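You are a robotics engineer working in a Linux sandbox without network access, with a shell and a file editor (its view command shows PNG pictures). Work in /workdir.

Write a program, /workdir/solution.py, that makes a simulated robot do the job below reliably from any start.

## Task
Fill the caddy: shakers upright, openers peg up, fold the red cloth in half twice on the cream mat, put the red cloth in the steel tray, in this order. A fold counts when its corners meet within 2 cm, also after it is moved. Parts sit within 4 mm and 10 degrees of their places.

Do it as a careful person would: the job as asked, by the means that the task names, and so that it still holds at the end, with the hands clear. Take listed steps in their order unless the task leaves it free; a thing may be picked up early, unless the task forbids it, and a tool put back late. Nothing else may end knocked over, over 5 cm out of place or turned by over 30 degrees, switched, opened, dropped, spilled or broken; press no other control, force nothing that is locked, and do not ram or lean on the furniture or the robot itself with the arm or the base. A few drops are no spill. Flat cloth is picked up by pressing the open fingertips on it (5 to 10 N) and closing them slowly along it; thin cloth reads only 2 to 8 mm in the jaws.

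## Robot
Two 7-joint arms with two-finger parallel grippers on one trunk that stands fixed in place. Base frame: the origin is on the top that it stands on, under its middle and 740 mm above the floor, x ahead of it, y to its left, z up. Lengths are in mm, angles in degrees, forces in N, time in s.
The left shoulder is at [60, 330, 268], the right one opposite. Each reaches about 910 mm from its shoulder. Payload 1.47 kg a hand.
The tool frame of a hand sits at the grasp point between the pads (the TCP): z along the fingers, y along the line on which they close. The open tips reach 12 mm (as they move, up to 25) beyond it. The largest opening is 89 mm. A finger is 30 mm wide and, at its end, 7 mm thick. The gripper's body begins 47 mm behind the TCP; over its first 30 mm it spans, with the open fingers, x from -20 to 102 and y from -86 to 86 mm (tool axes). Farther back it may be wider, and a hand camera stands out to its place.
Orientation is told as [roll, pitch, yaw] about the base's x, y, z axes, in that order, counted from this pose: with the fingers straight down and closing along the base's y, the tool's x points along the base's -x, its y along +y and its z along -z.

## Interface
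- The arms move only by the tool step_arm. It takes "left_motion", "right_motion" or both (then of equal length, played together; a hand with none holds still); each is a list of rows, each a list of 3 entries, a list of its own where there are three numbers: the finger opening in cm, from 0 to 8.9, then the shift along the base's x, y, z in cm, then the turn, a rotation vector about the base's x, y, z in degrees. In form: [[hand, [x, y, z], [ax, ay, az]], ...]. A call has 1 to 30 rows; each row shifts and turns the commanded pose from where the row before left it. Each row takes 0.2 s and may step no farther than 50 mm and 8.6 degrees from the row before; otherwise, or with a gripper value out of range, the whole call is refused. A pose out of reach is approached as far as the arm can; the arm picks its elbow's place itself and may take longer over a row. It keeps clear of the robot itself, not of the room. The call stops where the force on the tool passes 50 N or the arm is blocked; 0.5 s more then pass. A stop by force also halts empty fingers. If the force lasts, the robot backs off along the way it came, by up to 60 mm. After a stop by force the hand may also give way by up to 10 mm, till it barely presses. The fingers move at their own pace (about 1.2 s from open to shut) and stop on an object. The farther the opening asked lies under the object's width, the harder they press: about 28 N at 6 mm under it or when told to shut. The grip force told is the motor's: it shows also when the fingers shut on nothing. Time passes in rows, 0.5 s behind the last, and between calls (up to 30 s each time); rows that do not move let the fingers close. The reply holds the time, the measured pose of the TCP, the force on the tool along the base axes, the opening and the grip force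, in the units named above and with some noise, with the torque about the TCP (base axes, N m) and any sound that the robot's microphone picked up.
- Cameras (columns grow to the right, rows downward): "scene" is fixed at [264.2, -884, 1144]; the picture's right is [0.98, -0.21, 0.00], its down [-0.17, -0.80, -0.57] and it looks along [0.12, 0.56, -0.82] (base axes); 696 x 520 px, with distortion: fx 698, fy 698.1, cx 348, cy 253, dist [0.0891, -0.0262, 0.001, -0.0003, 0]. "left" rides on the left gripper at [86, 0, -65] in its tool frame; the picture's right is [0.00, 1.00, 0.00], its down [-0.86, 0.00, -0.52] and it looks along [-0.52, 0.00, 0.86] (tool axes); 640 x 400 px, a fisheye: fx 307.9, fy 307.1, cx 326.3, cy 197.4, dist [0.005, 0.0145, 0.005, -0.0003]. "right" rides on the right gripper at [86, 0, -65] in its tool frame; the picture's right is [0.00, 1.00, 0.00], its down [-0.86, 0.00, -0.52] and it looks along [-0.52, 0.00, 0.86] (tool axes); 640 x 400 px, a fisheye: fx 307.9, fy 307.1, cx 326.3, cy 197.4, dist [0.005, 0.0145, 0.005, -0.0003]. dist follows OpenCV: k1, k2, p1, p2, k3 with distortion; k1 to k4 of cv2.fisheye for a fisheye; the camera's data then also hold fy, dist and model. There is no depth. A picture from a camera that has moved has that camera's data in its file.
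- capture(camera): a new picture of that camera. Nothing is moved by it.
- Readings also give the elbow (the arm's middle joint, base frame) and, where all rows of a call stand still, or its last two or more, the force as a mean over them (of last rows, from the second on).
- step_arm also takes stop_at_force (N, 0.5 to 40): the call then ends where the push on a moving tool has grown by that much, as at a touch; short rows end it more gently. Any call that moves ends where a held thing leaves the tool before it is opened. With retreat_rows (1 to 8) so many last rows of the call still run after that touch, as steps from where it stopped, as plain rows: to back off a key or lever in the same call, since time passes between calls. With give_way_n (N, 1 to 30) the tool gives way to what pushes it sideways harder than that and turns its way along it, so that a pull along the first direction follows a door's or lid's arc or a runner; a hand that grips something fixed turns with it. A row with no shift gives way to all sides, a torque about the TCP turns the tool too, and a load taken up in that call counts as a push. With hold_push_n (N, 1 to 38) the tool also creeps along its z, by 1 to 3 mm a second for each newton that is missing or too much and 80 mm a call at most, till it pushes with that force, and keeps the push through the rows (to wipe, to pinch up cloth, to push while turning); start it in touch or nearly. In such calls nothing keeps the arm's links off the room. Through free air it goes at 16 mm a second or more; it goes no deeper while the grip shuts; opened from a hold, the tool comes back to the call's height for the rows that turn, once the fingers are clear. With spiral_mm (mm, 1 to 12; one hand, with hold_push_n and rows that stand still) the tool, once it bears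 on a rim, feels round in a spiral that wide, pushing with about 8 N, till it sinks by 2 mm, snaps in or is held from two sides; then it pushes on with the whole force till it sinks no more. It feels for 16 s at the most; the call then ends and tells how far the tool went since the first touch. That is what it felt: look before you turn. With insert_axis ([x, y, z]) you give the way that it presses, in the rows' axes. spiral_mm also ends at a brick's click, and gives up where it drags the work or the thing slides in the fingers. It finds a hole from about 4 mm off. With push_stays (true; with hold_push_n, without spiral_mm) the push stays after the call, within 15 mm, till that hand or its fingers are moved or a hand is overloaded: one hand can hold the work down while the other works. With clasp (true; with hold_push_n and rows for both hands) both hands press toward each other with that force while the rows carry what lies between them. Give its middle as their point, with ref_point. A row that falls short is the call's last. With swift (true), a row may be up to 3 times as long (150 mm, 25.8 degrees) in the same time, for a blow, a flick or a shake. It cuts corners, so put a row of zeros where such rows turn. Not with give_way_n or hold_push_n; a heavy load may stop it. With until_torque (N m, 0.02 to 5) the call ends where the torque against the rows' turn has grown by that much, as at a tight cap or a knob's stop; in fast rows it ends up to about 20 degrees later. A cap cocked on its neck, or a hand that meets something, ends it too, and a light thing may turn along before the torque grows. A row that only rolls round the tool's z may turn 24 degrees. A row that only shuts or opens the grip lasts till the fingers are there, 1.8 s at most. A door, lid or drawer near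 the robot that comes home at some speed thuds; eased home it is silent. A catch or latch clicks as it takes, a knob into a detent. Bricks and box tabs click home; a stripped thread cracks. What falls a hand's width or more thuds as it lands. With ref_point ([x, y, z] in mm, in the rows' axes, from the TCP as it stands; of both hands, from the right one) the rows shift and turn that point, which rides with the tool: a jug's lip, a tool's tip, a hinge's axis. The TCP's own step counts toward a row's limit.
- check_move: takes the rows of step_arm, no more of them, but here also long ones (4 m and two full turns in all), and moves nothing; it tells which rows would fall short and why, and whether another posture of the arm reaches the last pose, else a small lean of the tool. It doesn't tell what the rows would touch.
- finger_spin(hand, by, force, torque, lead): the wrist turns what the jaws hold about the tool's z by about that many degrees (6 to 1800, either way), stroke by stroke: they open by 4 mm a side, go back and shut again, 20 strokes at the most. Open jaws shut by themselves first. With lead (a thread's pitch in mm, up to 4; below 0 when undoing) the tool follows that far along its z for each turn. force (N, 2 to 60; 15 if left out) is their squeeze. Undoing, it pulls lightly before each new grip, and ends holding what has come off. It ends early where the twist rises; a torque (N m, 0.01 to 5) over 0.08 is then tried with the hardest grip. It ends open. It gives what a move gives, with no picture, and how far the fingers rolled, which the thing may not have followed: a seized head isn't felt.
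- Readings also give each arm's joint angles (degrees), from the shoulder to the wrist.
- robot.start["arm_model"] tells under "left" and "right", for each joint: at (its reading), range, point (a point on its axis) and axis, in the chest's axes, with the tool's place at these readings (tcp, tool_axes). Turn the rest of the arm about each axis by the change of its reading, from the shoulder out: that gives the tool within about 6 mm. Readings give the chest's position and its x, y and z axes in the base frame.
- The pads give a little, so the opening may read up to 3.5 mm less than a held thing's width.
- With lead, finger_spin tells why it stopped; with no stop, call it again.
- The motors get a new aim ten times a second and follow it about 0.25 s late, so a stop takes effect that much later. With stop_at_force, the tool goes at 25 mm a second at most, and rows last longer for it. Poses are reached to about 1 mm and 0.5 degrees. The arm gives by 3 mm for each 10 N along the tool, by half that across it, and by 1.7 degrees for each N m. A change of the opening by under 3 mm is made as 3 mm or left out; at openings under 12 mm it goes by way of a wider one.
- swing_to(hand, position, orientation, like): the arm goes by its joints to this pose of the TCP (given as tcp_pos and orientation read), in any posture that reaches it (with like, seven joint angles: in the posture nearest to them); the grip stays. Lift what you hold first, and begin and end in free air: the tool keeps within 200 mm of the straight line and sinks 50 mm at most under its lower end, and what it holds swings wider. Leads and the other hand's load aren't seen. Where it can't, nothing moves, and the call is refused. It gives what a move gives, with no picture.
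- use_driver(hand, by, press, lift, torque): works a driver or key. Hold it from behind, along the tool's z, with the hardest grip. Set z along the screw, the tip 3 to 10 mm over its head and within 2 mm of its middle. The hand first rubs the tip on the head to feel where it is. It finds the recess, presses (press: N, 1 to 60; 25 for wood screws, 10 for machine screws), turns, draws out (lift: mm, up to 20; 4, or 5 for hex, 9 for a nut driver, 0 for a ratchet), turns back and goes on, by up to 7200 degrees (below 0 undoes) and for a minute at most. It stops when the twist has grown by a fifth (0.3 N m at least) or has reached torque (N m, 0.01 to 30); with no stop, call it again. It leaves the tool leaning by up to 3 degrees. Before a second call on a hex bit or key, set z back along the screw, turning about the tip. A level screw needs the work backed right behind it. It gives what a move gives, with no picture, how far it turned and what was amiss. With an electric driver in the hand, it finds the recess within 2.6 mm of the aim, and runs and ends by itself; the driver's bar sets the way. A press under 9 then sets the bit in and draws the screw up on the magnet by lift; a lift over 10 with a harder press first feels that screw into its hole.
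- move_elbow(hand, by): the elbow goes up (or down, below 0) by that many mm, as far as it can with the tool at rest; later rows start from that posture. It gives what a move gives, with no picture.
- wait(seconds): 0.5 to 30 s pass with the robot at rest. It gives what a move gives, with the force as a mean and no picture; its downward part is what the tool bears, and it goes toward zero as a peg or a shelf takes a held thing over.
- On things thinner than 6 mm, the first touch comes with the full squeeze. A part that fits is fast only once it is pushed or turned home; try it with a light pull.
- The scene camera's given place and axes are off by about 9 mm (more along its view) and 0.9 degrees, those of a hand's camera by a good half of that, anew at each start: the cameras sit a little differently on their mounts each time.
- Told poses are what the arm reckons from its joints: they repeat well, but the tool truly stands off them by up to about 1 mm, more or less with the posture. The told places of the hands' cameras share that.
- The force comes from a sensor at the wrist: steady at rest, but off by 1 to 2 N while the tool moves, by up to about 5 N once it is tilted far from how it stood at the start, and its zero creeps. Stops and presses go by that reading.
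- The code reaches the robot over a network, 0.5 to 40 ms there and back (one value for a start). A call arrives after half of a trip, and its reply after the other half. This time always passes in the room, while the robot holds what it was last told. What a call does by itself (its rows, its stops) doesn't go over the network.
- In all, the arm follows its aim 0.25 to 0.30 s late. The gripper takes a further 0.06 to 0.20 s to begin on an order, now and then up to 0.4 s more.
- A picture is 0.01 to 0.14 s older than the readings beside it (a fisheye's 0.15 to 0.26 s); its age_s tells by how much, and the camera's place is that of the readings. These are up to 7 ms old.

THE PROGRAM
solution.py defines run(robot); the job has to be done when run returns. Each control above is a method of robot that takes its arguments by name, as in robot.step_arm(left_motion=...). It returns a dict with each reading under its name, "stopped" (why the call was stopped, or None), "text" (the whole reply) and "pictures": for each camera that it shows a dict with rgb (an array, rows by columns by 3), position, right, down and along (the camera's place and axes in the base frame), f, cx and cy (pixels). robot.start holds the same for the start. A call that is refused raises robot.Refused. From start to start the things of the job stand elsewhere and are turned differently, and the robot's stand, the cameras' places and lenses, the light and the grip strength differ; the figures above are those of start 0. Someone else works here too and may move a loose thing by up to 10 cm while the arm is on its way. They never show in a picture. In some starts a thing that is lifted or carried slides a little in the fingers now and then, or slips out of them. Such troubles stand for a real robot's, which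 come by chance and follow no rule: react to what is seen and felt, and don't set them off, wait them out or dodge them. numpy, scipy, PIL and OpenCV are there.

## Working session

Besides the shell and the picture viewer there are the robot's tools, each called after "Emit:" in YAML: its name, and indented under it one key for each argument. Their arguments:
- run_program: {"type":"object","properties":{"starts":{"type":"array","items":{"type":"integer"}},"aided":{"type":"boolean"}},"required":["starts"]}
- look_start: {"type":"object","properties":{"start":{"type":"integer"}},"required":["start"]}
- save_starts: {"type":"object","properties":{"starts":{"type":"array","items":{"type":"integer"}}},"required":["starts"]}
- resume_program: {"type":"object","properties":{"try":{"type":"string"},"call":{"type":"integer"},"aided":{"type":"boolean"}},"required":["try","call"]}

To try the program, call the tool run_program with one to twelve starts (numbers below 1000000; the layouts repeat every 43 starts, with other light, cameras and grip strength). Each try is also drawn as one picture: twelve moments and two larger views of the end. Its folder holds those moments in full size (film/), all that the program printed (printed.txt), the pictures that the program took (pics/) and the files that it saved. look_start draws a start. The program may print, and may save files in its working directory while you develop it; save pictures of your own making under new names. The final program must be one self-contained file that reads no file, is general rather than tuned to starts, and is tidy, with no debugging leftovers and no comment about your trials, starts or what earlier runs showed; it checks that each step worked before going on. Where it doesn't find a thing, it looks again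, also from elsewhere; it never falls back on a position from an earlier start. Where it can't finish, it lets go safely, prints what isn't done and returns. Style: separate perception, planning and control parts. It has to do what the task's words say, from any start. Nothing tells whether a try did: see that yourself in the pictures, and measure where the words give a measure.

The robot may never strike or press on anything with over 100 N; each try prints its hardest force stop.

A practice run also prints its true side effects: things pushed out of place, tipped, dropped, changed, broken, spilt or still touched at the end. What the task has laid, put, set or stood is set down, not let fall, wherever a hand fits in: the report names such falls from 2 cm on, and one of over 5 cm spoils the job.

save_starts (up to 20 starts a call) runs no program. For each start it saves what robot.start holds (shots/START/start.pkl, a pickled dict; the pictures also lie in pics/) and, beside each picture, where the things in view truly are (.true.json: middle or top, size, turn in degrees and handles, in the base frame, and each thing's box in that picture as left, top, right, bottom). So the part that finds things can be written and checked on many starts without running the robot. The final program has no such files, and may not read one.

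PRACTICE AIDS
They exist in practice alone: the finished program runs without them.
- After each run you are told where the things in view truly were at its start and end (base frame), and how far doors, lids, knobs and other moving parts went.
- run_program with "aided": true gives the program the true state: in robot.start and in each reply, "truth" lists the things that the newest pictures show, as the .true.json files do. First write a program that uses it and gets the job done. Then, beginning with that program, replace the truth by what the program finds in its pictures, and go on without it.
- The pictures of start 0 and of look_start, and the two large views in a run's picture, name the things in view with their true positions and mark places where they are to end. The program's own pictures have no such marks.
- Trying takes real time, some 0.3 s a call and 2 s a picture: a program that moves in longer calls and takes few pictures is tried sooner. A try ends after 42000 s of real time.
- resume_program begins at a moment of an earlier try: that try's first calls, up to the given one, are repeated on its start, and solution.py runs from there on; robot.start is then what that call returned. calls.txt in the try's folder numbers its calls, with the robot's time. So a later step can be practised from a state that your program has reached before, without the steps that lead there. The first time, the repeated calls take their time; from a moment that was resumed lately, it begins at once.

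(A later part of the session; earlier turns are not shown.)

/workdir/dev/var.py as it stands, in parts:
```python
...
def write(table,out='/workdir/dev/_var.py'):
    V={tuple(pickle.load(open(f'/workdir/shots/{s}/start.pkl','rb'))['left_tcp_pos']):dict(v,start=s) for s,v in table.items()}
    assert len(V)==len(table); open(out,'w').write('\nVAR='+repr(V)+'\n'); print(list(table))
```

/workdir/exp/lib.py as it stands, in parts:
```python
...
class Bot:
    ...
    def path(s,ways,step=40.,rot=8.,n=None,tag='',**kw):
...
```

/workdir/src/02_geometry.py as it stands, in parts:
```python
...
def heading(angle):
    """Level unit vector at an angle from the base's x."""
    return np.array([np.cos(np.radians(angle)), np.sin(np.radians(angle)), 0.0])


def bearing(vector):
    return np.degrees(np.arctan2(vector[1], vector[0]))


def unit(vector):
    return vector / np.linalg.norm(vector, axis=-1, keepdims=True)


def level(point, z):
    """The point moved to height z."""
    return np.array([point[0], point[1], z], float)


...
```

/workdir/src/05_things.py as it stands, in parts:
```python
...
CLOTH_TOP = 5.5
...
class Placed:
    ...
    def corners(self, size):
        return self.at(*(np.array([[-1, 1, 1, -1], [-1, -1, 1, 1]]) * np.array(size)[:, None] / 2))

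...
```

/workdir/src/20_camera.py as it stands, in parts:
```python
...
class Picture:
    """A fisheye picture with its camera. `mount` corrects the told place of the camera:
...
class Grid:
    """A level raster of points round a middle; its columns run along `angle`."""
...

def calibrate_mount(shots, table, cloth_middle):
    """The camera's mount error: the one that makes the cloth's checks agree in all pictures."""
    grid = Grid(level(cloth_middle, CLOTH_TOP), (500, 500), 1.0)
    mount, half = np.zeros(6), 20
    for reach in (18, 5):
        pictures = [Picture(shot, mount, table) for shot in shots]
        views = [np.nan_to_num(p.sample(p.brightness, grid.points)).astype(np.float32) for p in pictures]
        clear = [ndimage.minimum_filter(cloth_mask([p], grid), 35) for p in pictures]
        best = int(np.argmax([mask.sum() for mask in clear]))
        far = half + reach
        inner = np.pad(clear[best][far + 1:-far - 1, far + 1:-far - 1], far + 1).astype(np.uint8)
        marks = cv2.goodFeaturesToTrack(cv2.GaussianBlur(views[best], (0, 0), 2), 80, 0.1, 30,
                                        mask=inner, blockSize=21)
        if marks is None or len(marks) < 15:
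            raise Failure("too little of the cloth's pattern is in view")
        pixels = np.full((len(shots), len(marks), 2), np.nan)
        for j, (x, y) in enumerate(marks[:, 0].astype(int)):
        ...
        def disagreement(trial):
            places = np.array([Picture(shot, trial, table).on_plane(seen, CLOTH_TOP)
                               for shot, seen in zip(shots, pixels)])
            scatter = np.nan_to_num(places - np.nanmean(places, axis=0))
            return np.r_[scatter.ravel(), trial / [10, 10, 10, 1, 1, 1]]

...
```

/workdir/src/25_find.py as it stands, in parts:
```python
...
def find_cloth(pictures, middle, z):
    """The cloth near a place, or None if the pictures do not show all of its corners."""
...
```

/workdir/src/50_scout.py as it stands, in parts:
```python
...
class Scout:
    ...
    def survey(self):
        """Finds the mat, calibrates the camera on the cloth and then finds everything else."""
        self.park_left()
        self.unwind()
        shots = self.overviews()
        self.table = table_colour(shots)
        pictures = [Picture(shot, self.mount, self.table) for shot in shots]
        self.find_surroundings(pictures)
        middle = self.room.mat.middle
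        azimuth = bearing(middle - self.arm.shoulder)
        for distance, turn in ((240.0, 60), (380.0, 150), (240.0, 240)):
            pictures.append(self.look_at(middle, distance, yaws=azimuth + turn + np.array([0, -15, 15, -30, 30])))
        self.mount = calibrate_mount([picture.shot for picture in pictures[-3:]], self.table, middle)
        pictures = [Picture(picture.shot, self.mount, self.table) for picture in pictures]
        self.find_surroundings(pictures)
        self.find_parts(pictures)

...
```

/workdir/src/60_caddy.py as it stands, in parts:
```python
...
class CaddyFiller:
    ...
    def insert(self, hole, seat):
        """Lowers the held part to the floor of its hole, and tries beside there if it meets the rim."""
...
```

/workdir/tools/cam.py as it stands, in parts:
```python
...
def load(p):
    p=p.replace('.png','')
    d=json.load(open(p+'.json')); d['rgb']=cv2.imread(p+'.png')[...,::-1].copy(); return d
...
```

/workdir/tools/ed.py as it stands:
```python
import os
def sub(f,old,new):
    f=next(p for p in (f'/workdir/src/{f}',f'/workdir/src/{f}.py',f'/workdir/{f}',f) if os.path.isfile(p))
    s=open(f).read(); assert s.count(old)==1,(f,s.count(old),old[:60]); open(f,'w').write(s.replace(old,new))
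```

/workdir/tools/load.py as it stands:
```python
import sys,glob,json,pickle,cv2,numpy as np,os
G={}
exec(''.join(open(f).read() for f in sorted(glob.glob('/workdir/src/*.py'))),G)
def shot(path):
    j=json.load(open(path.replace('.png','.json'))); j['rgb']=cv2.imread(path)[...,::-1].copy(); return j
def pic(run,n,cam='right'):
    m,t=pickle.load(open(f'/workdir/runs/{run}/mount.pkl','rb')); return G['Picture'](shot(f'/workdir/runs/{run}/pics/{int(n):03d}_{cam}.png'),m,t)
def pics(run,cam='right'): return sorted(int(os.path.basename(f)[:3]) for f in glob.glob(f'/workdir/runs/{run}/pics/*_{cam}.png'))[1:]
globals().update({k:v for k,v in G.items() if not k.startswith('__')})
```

View /workdir/view/a.png

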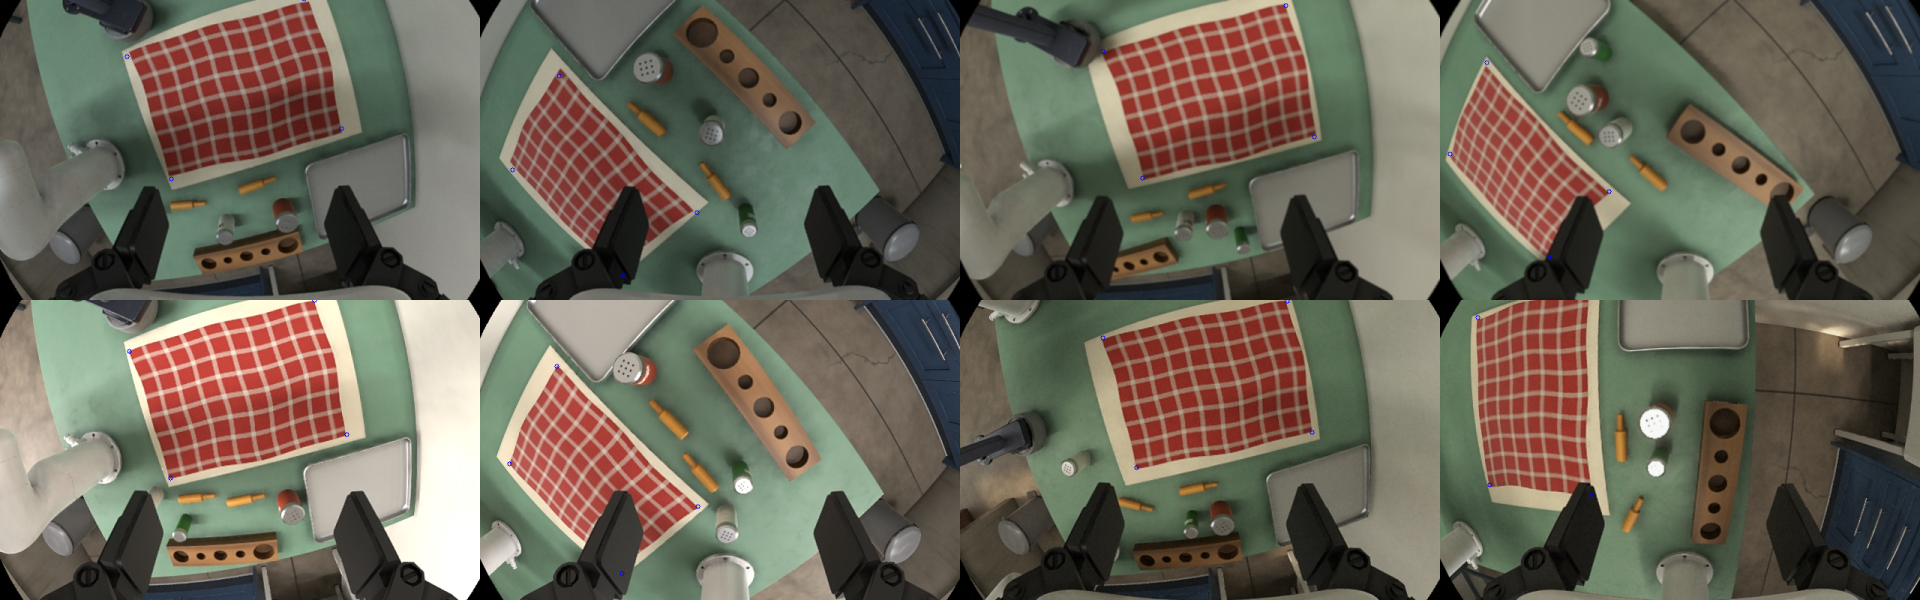

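```bash
cd /workdir; cat > /tmp/a.py <<'E'
import sys,re; sys.path.insert(0,'/workdir/tools')
from load import *
import time
def truth(run):
    s=int(run.split('start')[1])%43
    for st in (s,s+43):
        f=glob.glob(f'/workdir/shots/{st}/**/*scene.true.json',recursive=True)
        if f:
            t=json.load(open(f[0])); T=t if isinstance(t,list) else t['things']; T={t['name']:t for t in T}
            return np.array(T['red cloth']['own_corners'],float),np.array(T['cream mat']['top'],float)
runs=[f.split('/')[-2] for f in sorted(glob.glob('/workdir/runs/01[39]*/mount.pkl'))]
for run in runs[int(sys.argv[1])::2]:
    o,mid=truth(run); n=pics(run); m,tab=pickle.load(open(f'/workdir/runs/{run}/mount.pkl','rb'))
    shots=[shot(f'/workdir/runs/{run}/pics/{k:03d}_right.png') for k in n[:7]]
    k=[i for i,s in enumerate(shots) if np.linalg.norm(np.array(s['position'])[:2]-mid[:2])<200 and s['position'][2]<260]
    if len(k)<2: print(run,'?',[np.round(s['position']) for s in shots]); continue
    three=shots[k[0]:k[0]+3]; out=run+' '
    for use in (three,shots[:2]+three):
        t=time.time(); mm=calibrate_mount(use,tab,mid*(1,1,0)); P=[Picture(s,mm,tab) for s in three]
        c=find_cloth(P,mid,5.5)
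        if c is None: out+=' none'; continue
        e=np.array([c.corners[np.argmin(np.linalg.norm(c.corners-p,axis=1))]-p for p in o])[:,:2]; r=(o-o.mean(0))[:,:2]
        out+=f" | {mm.round(1).tolist()} shift {e.mean(0).round(1)} rot {np.degrees(np.cross(r,e).sum()/(r**2).sum()):.1f} sc {(r*e).sum()/(r**2).sum()*100:.1f}"
    print(out,flush=True)
E
(python3 -W ignore /tmp/a.py 0 > /tmp/o0 & python3 -W ignore /tmp/a.py 1 > /tmp/o1; wait); cat /tmp/o0 /tmp/o1
```

```text
013_start0  | [0.6, 2.4, 13.8, -0.2, 0.7, 0.3] shift [-0.3 -0.8] rot 0.2 sc -0.1 | [1.7, -26.0, 15.9, -2.2, -0.9, -1.6] shift [5.9 5.7] rot 3.7 sc 0.5
013_start12  none none
013_start14  | [7.3, 6.1, -5.8, 0.2, -0.4, 0.0] shift [-0.3 -0.3] rot -0.0 sc -0.2 | [7.1, 6.1, -4.3, 0.2, -0.4, 0.0] shift [-0.  -0.5] rot -0.0 sc -0.9
013_start22  | [6.4, -3.6, 9.7, -0.4, -0.0, -0.5] shift [0.2 0.3] rot 0.2 sc -0.0 | [7.1, -3.8, 10.8, -0.4, -0.2, -0.9] shift [-0.3  0.3] rot 0.5 sc -0.4
013_start4  | [1.0, 3.7, -3.5, -0.2, 0.3, 0.0] shift [ 1.1 -1.1] rot -0.5 sc -0.6 | [0.9, 2.9, -3.2, -0.4, 0.3, -0.0] shift [ 1.2 -1.4] rot -0.4 sc -0.6
013_start7  | [-2.4, -1.7, 4.0, 0.0, 0.0, -0.3] shift [ 1.5 -1.1] rot -0.3 sc -0.2 | [-2.3, -1.9, 4.9, 0.0, 0.0, -0.3] shift [ 1.8 -1.6] rot -0.3 sc -0.6
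019_start100  | [1.2, -1.4, 7.3, -0.5, 0.2, -0.4] shift [ 1.2 -0.5] rot 0.3 sc -0.3 | [0.2, -0.9, 8.4, -0.4, 0.3, 0.2] shift [ 1.5 -0.2] rot -0.2 sc -0.7
019_start109  | [3.0, -1.7, 1.1, -0.2, 0.2, 0.2] shift [0.  0.6] rot 0.0 sc -0.2 | [3.3, -1.7, 2.2, -0.2, 0.1, 0.1] shift [0.2 0.8] rot 0.0 sc -0.5
019_start120  none none
019_start88  | [1.8, 2.6, -1.6, 0.1, 0.1, -0.2] shift [-1.1 -0.4] rot -0.3 sc 0.1 | [2.7, 2.5, -0.5, 0.1, -0.0, -0.5] shift [-1.1 -0.3] rot -0.0 sc -0.2
019_start91  | [4.4, -4.9, -14.9, 0.1, 0.1, 0.2] shift [1.3 0.7] rot -0.3 sc -0.4 | [4.6, -6.2, -13.4, -0.1, 0.1, -0.2] shift [0.7 0.4] rot 0.0 sc -0.9
019_start95  | [0.9, -2.5, -8.8, -0.1, 0.0, 0.4] shift [-0.2 -0.4] rot -1.3 sc 0.0 | [-0.2, -3.5, -8.0, -0.3, 0.4, -0.8] shift [-0.9 -1.1] rot -0.1 sc -0.2
013_start1  | [-2.8, 0.1, -1.5, 0.2, 0.3, 0.6] shift [ 2.4 -0.8] rot -0.1 sc -0.4 | [-0.9, 0.7, -2.4, 0.3, -0.1, 0.1] shift [ 1.6 -0.1] rot 0.3 sc -0.0
013_start13  | [0.8, -4.5, -0.2, -0.3, 0.3, 0.3] shift [0.3 2. ] rot 0.5 sc -0.5 | [1.4, -3.4, -1.0, -0.1, 0.2, 0.4] shift [0.2 2.5] rot 0.3 sc 0.0
013_start2  | [-1.2, 5.7, -2.3, 0.4, 0.4, -0.7] shift [-0.6 -1.3] rot 0.4 sc -0.5 | [-1.4, 6.4, -2.5, 0.5, 0.4, -0.3] shift [ 0.  -1.1] rot -0.0 sc -0.4
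013_start23  | [2.3, -2.4, -6.7, -0.3, 0.2, -0.4] shift [0.5 0.5] rot 1.2 sc -0.2 | [2.6, -1.1, -4.8, -0.1, 0.0, 0.6] shift [0.9 1. ] rot 0.1 sc -0.7
013_start5  | [5.1, -3.0, -2.0, -0.0, -0.1, -0.5] shift [2.  0.6] rot -0.2 sc -0.3 | [6.0, -2.9, -1.3, 0.0, -0.2, -0.9] shift [1.9 0.8] rot 0.1 sc -0.5
013_start9  | [-1.5, 3.7, -7.9, 0.2, 0.0, 2.4] shift [ 3.7 -0.1] rot -2.6 sc -0.7 | [-2.1, 3.2, -6.7, 0.1, 0.5, 0.2] shift [ 2.3 -1.7] rot -0.4 sc -1.1
019_start108  | [4.9, 3.9, 4.9, 0.0, -0.5, -0.2] shift [0.  1.4] rot 0.1 sc -0.5 | [3.9, 3.0, 5.0, -0.1, -0.3, -0.1] shift [0.  0.7] rot 0.0 sc -0.7
019_start115  | [-1.5, 0.8, 15.9, -0.2, -0.0, 0.1] shift [-0.6  0.6] rot -0.4 sc -0.2 | [-1.1, 0.7, 17.0, -0.2, -0.1, -0.2] shift [-0.7  0.4] rot 0.0 sc -0.6
019_start86  | [-5.1, -3.4, -1.4, -0.4, 0.2, -0.8] shift [ 0.6 -0.7] rot 0.4 sc 0.1 | [-5.5, -3.0, 0.3, -0.3, 0.2, -0.5] shift [ 0.8 -0.8] rot 0.1 sc -0.5
019_start90  | [0.6, -3.0, -3.6, 0.3, -0.2, -0.2] shift [-0.9  0.1] rot 0.1 sc 0.1 | [1.0, -2.5, -1.8, 0.5, -0.2, -0.1] shift [-0.3  0.5] rot -0.1 sc -0.5
019_start93  | [1.7, 2.1, 7.8, -0.2, 0.7, -0.1] shift [ 1.7 -0.6] rot 0.2 sc -0.6 | [1.6, 2.9, 7.5, -0.1, 0.6, 0.1] shift [ 2.1 -0.2] rot -0.0 sc -0.4
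019_start99  | [-3.2, -1.0, -4.0, -0.4, -0.2, -0.3] shift [-0.7  1.1] rot 0.1 sc -0.2 | [-2.7, -0.9, -3.4, -0.4, -0.3, -0.0] shift [-0.1  1. ] rot -0.2 sc -0.3
```

```bash
cd /workdir; python3 - <<'E'
import sys; sys.path.insert(0,'tools')
from ed import sub
sub('src/20_camera.py','''def calibrate_mount(shots, table, cloth_middle):
    """The camera's mount error: the one that makes the cloth's checks agree in all pictures."""
    grid = Grid(level(cloth_middle, CLOTH_TOP), (500, 500), 1.0)
    mount, half = np.zeros(6), 20
    for reach in (18, 5):
''','''def calibrate_mount(from_above, from_aside, table, cloth_middle):
    """The camera's mount error: the one that makes the cloth's checks agree in all shots.
    Only those from aside show a turn about the camera's own axis."""
    grid = Grid(level(cloth_middle, CLOTH_TOP), (500, 500), 1.0)
    mount, half = np.zeros(6), 20
    for shots, reach, own_turn in ((from_above, 18, 0.05), (from_above + from_aside, 10, 0.5)):
''')
sub('src/20_camera.py',"trial / [10, 10, 10, 1, 1, 1]]","trial / [10, 10, 10, 1, 1, own_turn]]")
sub('src/20_camera.py',"best = int(np.argmax([mask.sum() for mask in clear]))","best = int(np.argmax([mask.sum() for mask in clear[:len(from_above)]]))")
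sub('src/50_scout.py',"calibrate_mount([picture.shot for picture in pictures[-3:]], self.table, middle)","calibrate_mount([picture.shot for picture in pictures[-3:]], shots, self.table, middle)")
s=open('/tmp/a.py').read()
s=s.replace("for use in (three,shots[:2]+three):","for use in (0,):").replace("calibrate_mount(use,","calibrate_mount(three,shots[:2],")
open('/tmp/a.py','w').write(s)
E
(python3 -W ignore /tmp/a.py 0 > /tmp/o0 & python3 -W ignore /tmp/a.py 1 > /tmp/o1; wait); cat /tmp/o0 /tmp/o1
```

```text
013_start0  | [0.7, 2.2, 14.0, -0.3, 0.7, 0.5] shift [-0.  -0.7] rot -0.1 sc -0.2
013_start12  none
013_start14  | [7.0, 6.1, -4.4, 0.2, -0.4, 0.0] shift [-0.  -0.5] rot -0.0 sc -0.9
013_start22  | [7.1, -3.8, 10.8, -0.4, -0.2, -0.9] shift [-0.3  0.3] rot 0.5 sc -0.4
013_start4  | [0.9, 2.9, -3.2, -0.4, 0.3, -0.0] shift [ 1.2 -1.5] rot -0.4 sc -0.6
013_start7  | [-2.3, -2.0, 4.9, -0.0, 0.0, -0.3] shift [ 1.8 -1.7] rot -0.2 sc -0.6
019_start100  | [0.3, -0.9, 8.5, -0.4, 0.3, 0.2] shift [ 1.4 -0.2] rot -0.2 sc -0.7
019_start109  | [3.3, -1.7, 2.2, -0.2, 0.1, 0.1] shift [0.2 0.8] rot 0.0 sc -0.5
019_start120  none
019_start88  | [2.7, 2.5, -0.5, 0.1, -0.0, -0.5] shift [-1.1 -0.3] rot -0.0 sc -0.2
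019_start91  | [4.5, -6.1, -13.5, -0.1, 0.1, -0.2] shift [0.8 0.5] rot 0.0 sc -0.8
019_start95  | [-0.2, -3.5, -8.0, -0.3, 0.4, -0.8] shift [-0.9 -1.1] rot -0.1 sc -0.2
013_start1  | [-0.9, 0.7, -2.4, 0.3, -0.1, 0.1] shift [ 1.9 -0.3] rot 0.2 sc -0.0
013_start13  | [1.4, -3.4, -1.0, -0.1, 0.2, 0.4] shift [0.2 2.5] rot 0.3 sc 0.0
013_start2  | [-1.4, 6.3, -2.5, 0.5, 0.4, -0.3] shift [ 0.  -1.2] rot -0.0 sc -0.4
013_start23  | [2.5, -1.1, -4.9, -0.1, 0.0, 0.6] shift [0.6 0.8] rot 0.1 sc -0.6
013_start5  | [6.0, -2.9, -1.3, 0.0, -0.2, -0.8] shift [1.9 0.8] rot 0.1 sc -0.5
013_start9  | [-2.0, 3.3, -6.8, 0.1, 0.5, 0.2] shift [ 2.3 -1.7] rot -0.4 sc -1.1
019_start108  | [4.0, 2.9, 5.1, -0.2, -0.3, -0.1] shift [-0.1  0.6] rot -0.0 sc -0.8
019_start115  | [-1.0, 0.7, 17.0, -0.2, -0.1, -0.2] shift [-0.7  0.4] rot 0.0 sc -0.6
019_start86  | [-5.4, -2.9, 0.3, -0.3, 0.2, -0.5] shift [ 0.8 -0.8] rot 0.1 sc -0.5
019_start90  | [0.9, -2.5, -1.8, 0.5, -0.2, -0.1] shift [-0.3  0.5] rot -0.1 sc -0.5
019_start93  | [1.6, 2.9, 7.5, -0.1, 0.6, 0.1] shift [ 2.1 -0.2] rot -0.0 sc -0.4
019_start99  | [-2.7, -0.8, -3.4, -0.4, -0.3, -0.1] shift [-0.1  0.9] rot -0.2 sc -0.3
```

```bash
cd /workdir; for r in 014 015 016; do python3 - <<E
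import glob,pickle,numpy as np
for run in sorted(glob.glob('runs/${r}_start*'),key=lambda r:int(r.split('start')[1])):
    try: D=pickle.load(open(run+'/stages.pkl','rb'))
    except Exception as e: print(run,'-'); continue
    S=[s for s in D['S'] if s['tag']=='f1']
    if S: c=S[0]['c']; print(run[5:],D['v'].get('f1'),(c[0]-c[3]).round(),(c[1]-c[2]).round())
E
done; python3 - <<'E'
import glob,pickle,numpy as np
for run in sorted(glob.glob('/workdir/runs/013_start*')):
    try: D0=pickle.load(open(run+'/stage0.pkl','rb')); D=pickle.load(open(run+'/stage1.pkl','rb'))
    except: continue
    c=D['c']; c0=D0['c']; s=D0['seen']; e=np.array([s[np.argmin(np.linalg.norm(s-p,axis=1))]-p for p in c0])
    print(run[14:],D['v'].get('f1'),'errL',((e[0]+e[3])/2)[0].round(1),'errR',((e[1]+e[2])/2)[0].round(1),(c[0]-c[3]).round(),(c[1]-c[2]).round())
E
```

```text
014_start0 None [-7.  4.] [-4.  3.]
014_start1 None [-9.  3.] [-4.  3.]
014_start3 None [-9.  4.] [-3.  3.]
014_start8 None [-10.   3.] [-4.  2.]
014_start11 None [-9.  4.] [-2.  3.]
runs/014_start15 -
014_start16 None [-10.   3.] [-4.  3.]
014_start30 None [-10.   3.] [-3.  3.]
014_start31 None [-10.   3.] [-2.  2.]
014_start32 None [-9.  4.] [-5.  4.]
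014_start33 None [-10.   3.] [-6.  3.]
014_start37 None [-10.   3.] [-4.  3.]
015_start0 None [-10.   3.] [-2.  2.]
015_start1 None [-8.  2.] [-2.  3.]
015_start3 None [-10.   3.] [-2.  3.]
015_start8 None [-9.  4.] [-3.  3.]
015_start11 None [-10.   3.] [-5.  2.]
015_start15 None [-10.   3.] [-3.  3.]
015_start16 None [-10.   3.] [-3.  2.]
015_start30 None [-10.   4.] [-5.  3.]
015_start31 None [-10.   2.] [-3.  2.]
015_start32 None [-8.  3.] [-3.  2.]
015_start33 None [-10.   3.] [-4.  2.]
015_start37 None [-10.   3.] [-4.  2.]
016_start0 None [-9.  3.] [-2.  2.]
016_start1 None [-10.   3.] [-2.  2.]
016_start3 None [-9.  3.] [-4.  3.]
016_start8 None [-10.   2.] [-4.  2.]
016_start11 None [-10.   3.] [-4.  4.]
016_start15 None [-10.   3.] [-4.  3.]
016_start16 None [-8.  4.] [-3.  3.]
016_start30 None [-10.   4.] [-2.  3.]
016_start31 None [-9.  4.] [-4.  3.]
016_start32 None [-9.  4.] [-5.  3.]
016_start33 None [-10.   5.] [-9.  3.]
016_start37 None [-10.   3.] [-3.  2.]
013_start0 None errL -1.1 errR 0.5 [26. 25.] [-3. 25.]
013_start1 None errL 2.6 errR 1.5 [-11.   2.] [-1.  1.]
013_start12 None errL 2.3 errR -1.3 [-8.  6.] [-8.  2.]
013_start14 None errL -0.3 errR -1.3 [26. 27.] [-6. 25.]
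013_start2 None errL -3.9 errR -3.5 [27. 24.] [-2. 24.]
013_start22 None errL 2.2 errR 3.5 [-8.  4.] [-6.  3.]
013_start4 None errL 2.1 errR -0.6 [26. 25.] [-2. 25.]
013_start5 None errL 2.4 errR 0.5 [-8.  3.] [-2.  3.]
013_start7 None errL 1.4 errR -0.6 [27. 24.] [-2. 23.]
013_start9 None errL 9.8 errR 5.6 [-9.  2.] [-2.  2.]
```

```bash
cd /workdir; cat > /tmp/a.py <<'E'
import sys; sys.path.insert(0,'/workdir/tools')
from load import *
for run in sorted(glob.glob('/workdir/runs/02[01]_start*')+glob.glob('/workdir/runs/01[67]_start*')):
    try: D=pickle.load(open(run+'/stages.pkl','rb'))
    except: continue
    S={s['tag']:s for s in D['S']}
    if 'hdown' not in S or 'hlift' not in S: continue
    c=S['hlift']['c']
    if max(np.linalg.norm(a-b) for a in c for b in c)>40 or S['hdown']['w'][0]<1: continue
    p0=S['hlift']['tips'][0]; p1=S['hdown']['tips'][0]; c0=S['hlift']['c'][3]; c1=S['hdown']['c'][3]
    h1,a2,h2=D['v']['h'].get('c',(200,-10,200))
    H=np.array([p0,p0+heading(-95)[:2]*h1,p1-heading(a2)[:2]*h2,p1]); u=np.linspace(0,1,200)[:,None]
    curve=np.hstack([(1-u)**3,3*u*(1-u)**2,3*u**2*(1-u),u**3])@H; out=[]
    for L in (110,150,190):
        t=p0+unit(c0-p0)*L
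        for q in curve[1:]: t=q-unit(q-t)*L
        out.append(round(bearing(p1-t)))
    print(run[14:],D['v']['h'],'from',p0.round(),'to',p1.round(),'start ang %.0f len %.0f'%(bearing(p0-c0),np.linalg.norm(p0-c0)),'end ang %.0f len %.0f'%(bearing(p1-c1),np.linalg.norm(p1-c1)),out,'w',S['hlift']['w'][0], 'c3 tray',S['h']['tray'][3].round())
E
python3 /tmp/a.py
```

```text
016_start0 {} from [135.  40.] to [ 257. -350.] start ang -44 len 172 end ang -52 len 178 [-41, -48, -52] w 4.4 c3 tray [-66.  84.]
016_start1 {'twist': 15} from [136.  85.] to [ 248. -338.] start ang -33 len 174 end ang -41 len 172 [-43, -49, -53] w 4.4 c3 tray [-83.  65.]
016_start11 {'a': 40} from [136.  66.] to [ 258. -358.] start ang -37 len 179 end ang -34 len 189 [-42, -49, -52] w 6.7 c3 tray [-104.   44.]
016_start15 {'a': 60} from [112.  59.] to [ 249. -338.] start ang -46 len 167 end ang -51 len 170 [-40, -47, -51] w 5.1 c3 tray [-71.  89.]
016_start16 {'z': 45} from [130.  79.] to [ 254. -342.] start ang -45 len 187 end ang -73 len 177 [-42, -49, -53] w 3.5 c3 tray [  0. 120.]
016_start3 {'c': (250, 0, 200)} from [126.  65.] to [ 250. -337.] start ang -46 len 173 end ang -62 len 173 [-36, -45, -50] w 4.0 c3 tray [-31. 103.]
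016_start33 {'z': 60} from [138.  74.] to [ 253. -343.] start ang -40 len 178 end ang -55 len 172 [-43, -49, -53] w 6.0 c3 tray [-42.  95.]
016_start37 {'a': 70} from [109.  72.] to [ 235. -323.] start ang -40 len 153 end ang -56 len 158 [-41, -47, -51] w 6.4 c3 tray [-55.  95.]
016_start8 {'zend': 22} from [135.  63.] to [ 266. -353.] start ang -44 len 173 end ang -59 len 182 [-41, -48, -52] w 4.0 c3 tray [-49. 102.]
017_start0 {} from [148.   1.] to [ 260. -352.] start ang -40 len 190 end ang -59 len 191 [-41, -48, -51] w 3.6 c3 tray [-56. 105.]
017_start1 {'twist': 20} from [150.  46.] to [ 253. -340.] start ang -39 len 191 end ang -33 len 193 [-43, -50, -53] w 3.6 c3 tray [-114.   53.]
017_start16 {} from [130.  45.] to [ 257. -346.] start ang -38 len 194 end ang -45 len 200 [-40, -47, -51] w 4.3 c3 tray [-93.  95.]
017_start3 {'a': 40} from [153.  18.] to [ 256. -345.] start ang -38 len 195 end ang -41 len 196 [-42, -49, -53] w 2.4 c3 tray [-100.   74.]
017_start37 {} from [144.  37.] to [ 253. -341.] start ang -36 len 198 end ang -47 len 197 [-42, -49, -52] w 2.1 c3 tray [-90.  95.]
021_start0 {'roll': 8} from [138. -10.] to [ 263. -354.] start ang -39 len 191 end ang -30 len 194 [-39, -46, -49] w 4.4 c3 tray [-126.   35.]
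021_start11 {'roll': 6} from [148.   5.] to [ 255. -354.] start ang -36 len 190 end ang -50 len 195 [-42, -48, -52] w 3.7 c3 tray [-76.  98.]
021_start15 {'roll': 8, 'a': 28} from [161.  26.] to [ 270. -359.] start ang -35 len 203 end ang -38 len 200 [-42, -49, -52] w 1.6 c3 tray [-104.   59.]
021_start31 {'roll': 12, 'a': 40} from [138. -30.] to [ 254. -356.] start ang -38 len 194 end ang -49 len 195 [-40, -46, -49] w 3.5 c3 tray [-82.  89.]
021_start32 {'roll': 8, 'a': 40, 'F': 8} from [152.  -6.] to [ 271. -341.] start ang -37 len 192 end ang -52 len 192 [-39, -46, -49] w 3.2 c3 tray [-56. 101.]
021_start37 {'roll': 6, 'a': 40} from [144.  -6.] to [ 259. -345.] start ang -37 len 196 end ang -51 len 199 [-40, -46, -50] w 3.2 c3 tray [-71. 100.]
021_start8 {'roll': 10, 'a': 36} from [146. -14.] to [ 267. -359.] start ang -33 len 193 end ang -28 len 199 [-39, -46, -49] w 3.6 c3 tray [-131.   30.]
```

```bash
cd /workdir; ls; ls src dev tools; wc -l src/*.py; cat src/00_head.py src/02_geometry.py src/05_things.py
```

```text
dev
exp
pics
runs
shots
solution.py
src
start0
tools
view
dev:
_var.py
build.sh
data.py
e10.py
e5.py
e6.py
e7.py
e8.py
e9.py
mock.py
r1.py
r3.py
rig0.py
s1.py
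spy.py
var.py

src:
00_head.py
02_geometry.py
05_things.py
20_camera.py
25_find.py
30_arm.py
35_plan.py
37_fold.py
40_rig.py
50_scout.py
60_caddy.py
70_cloth.py

tools:
cam.py
clog.py
cm.py
ed.py
folds.py
gr.py
load.py
mkvar.py
mont.py
moved.py
st.py
summ.py
tr.py
v.sh
   19 src/00_head.py
   65 src/02_geometry.py
  119 src/05_things.py
  170 src/20_camera.py
  321 src/25_find.py
  228 src/30_arm.py
  203 src/35_plan.py
  147 src/37_fold.py
  117 src/40_rig.py
  128 src/50_scout.py
  186 src/60_caddy.py
   58 src/70_cloth.py
 1761 total
"""Fill the caddy, fold the red cloth twice on the mat and put it in the tray.

Lengths are in mm, angles in degrees, forces in N; places are in the base frame.
"""
import itertools
from dataclasses import dataclass, replace
from functools import cached_property

import cv2
import numpy as np
from scipy import ndimage
from scipy.optimize import least_squares, minimize
from scipy.spatial.transform import Rotation

UP = np.array([0.0, 0.0, 1.0])


class Failure(Exception):
    """A step of the job did not work."""


# ---------------------------------------------------------------- geometry

def heading(angle):
    """Level unit vector at an angle from the base's x."""
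    return np.array([np.cos(np.radians(angle)), np.sin(np.radians(angle)), 0.0])


def bearing(vector):
    return np.degrees(np.arctan2(vector[1], vector[0]))


def unit(vector):
    return vector / np.linalg.norm(vector, axis=-1, keepdims=True)


def level(point, z):
    """The point moved to height z."""
    return np.array([point[0], point[1], z], float)


def ring(middle, radius, count):
    return middle + radius * np.array([heading(360 * k / count) for k in range(count)])


def wrap(angle):
    return (angle + 180.0) % 360.0 - 180.0


@dataclass(frozen=True)
class Pose:
    """A pose of the tool. With a positive tilt the camera's side of the hand is raised."""
    point: np.ndarray
    yaw: float
    tilt: float = 0.0
    roll: float = 0.0

    @property
    def axes(self):
        turn = Rotation.from_euler("xyz", [self.roll, self.tilt, self.yaw], degrees=True)
        return turn.as_matrix() @ np.diag([-1.0, 1.0, -1.0])

    def moved(self, shift):
        return replace(self, point=self.point + shift)

    def at_height(self, z):
        return replace(self, point=level(self.point, z))

    def carrying(self, tool_point, place):
        """The same orientation, with a point of the tool frame at the given place."""
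        return replace(self, point=place - self.axes @ tool_point)

    def to_base(self, tool_points):
        return tool_points @ self.axes.T + self.point

    def to_tool(self, points):
        return (points - self.point) @ self.axes

    def towards(self, other, share):
        ends = [(p.point, p.yaw, p.tilt, p.roll) for p in (self, other)]
        return Pose(*(a + share * (b - a) for a, b in zip(*ends)))

    def turn_to(self, other):
        return Rotation.from_matrix(other.axes @ self.axes.T).as_rotvec(degrees=True)


# ---------------------------------------------------------------- the things of the job

@dataclass(frozen=True)
class Kind:
    """A round part. Its axis runs from its foot to its head: a cap or a peg."""
    name: str
    colours: tuple           # that its body may show
    radius: float
    length: float
    body: float              # length from the foot to the head
    head_radius: float
    head_colour: str


SALT = Kind("salt shaker", ("cream", "steel"), 18.0, 74.0, 62.0, 18.0, "steel")
MINT = Kind("mint shaker", ("mint",), 14.5, 74.0, 62.0, 14.5, "steel")
SPICE = Kind("spice shaker", ("spice",), 23.0, 74.0, 62.0, 23.0, "steel")
OPENER = Kind("opener", ("orange",), 10.0, 82.0, 55.0, 5.5, "orange")

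CAP_HOLES_HEIGHT = 75.0      # of the holes in a shaker's cap, over its foot
CADDY_SIZE = (260.0, 66.0)
CADDY_TOP = 32.0
CADDY_FLOOR = 6.0
# Each hole of the caddy: its part, its place along the caddy and its radius.
HOLES = ((SALT, -100.0, 19.2), (OPENER, -50.0, 11.0), (MINT, -3.0, 15.8),
         (OPENER, 44.0, 11.0), (SPICE, 98.0, 24.2))
MAT_SIZE = (440.0, 326.0)
MAT_TOP = 4.0
TRAY_SIZE = (270.0, 210.0)
TRAY_RIM = 20.0
TRAY_FLOOR = 4.0
CLOTH_SIZE = (383.0, 283.0)
CLOTH_TOP = 5.5


@dataclass(frozen=True)
class Placed:
    """A level thing: its middle and the direction of its long side."""
    middle: np.ndarray
    angle: float

    def at(self, along, across=0.0):
        along, across = np.asarray(along)[..., None], np.asarray(across)[..., None]
        return self.middle + along * heading(self.angle) + across * heading(self.angle + 90)

    def corners(self, size):
        return self.at(*(np.array([[-1, 1, 1, -1], [-1, -1, 1, 1]]) * np.array(size)[:, None] / 2))

    def local(self, points):
        return (points - self.middle) @ np.array([heading(self.angle), heading(self.angle + 90)]).T


@dataclass(frozen=True)
class Part:
    kind: Kind
    foot: np.ndarray
    axis: np.ndarray

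    @property
    def upright(self):
        return self.axis[2] > 0.7

    @property
    def in_caddy(self):
        return self.upright and self.foot[2] == CADDY_FLOOR

    @property
    def middle(self):
        return self.foot + self.axis * self.kind.length / 2

    def circle(self, along, radius, count):
        """Points round the axis, at a distance from the foot."""
        aside = heading(bearing(self.axis) + 90)
        return self.foot + ring(UP * along, radius, count) @ np.array([aside, np.cross(self.axis, aside), self.axis])

    def shifted(self, shift, turn):
        """The part moved, and turned about the upright through its middle."""
        axis = Rotation.from_euler("z", turn, degrees=True).apply(self.axis)
        return Part(self.kind, self.middle + shift - axis * self.kind.length / 2, axis)

    def held_in(self, pose):
        """The part in the tool frame, centred by the jaws."""
        return Part(self.kind, pose.to_tool(self.foot) * (1, 0, 1), unit(self.axis @ pose.axes * (1, 0, 1)))

    def carried_by(self, pose):
        """A part of the tool frame in the base frame."""
        return Part(self.kind, pose.to_base(self.foot), pose.axes @ self.axis)


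def seated(caddy, hole):
    """The part of a hole, as it is to stand there."""
    return Part(HOLES[hole][0], level(caddy.at(HOLES[hole][1]), CADDY_FLOOR), UP)


@dataclass(frozen=True)
class Cloth:
    """The cloth as seen from above: its four corners, counterclockwise, and the points that it covers."""
    corners: np.ndarray
    points: np.ndarray

    @property
    def middle(self):
        return self.corners.mean(axis=0)

    def halving(self, angle):
        """The ends of the line that halves the cloth in about that direction."""
        order = np.argsort(self.corners @ heading(angle))
        start, goal = self.corners[order[:2]].mean(axis=0), self.corners[order[2:]].mean(axis=0)
        line = Placed(start, bearing(goal - start))
        along, across = line.local(self.points).T
        return line.at(np.percentile(along[abs(across) < 20], (0.3, 99.7)))

    def size(self, angle):
        """The greater length of its two sides along a direction, and that of the two across it."""
        sides = np.roll(self.corners, 1, axis=0) - self.corners
        lengths = np.linalg.norm(sides, axis=1)[np.argsort(-abs(unit(sides) @ heading(angle)))]
        return np.array([lengths[:2].max(), lengths[2:].max()])
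```

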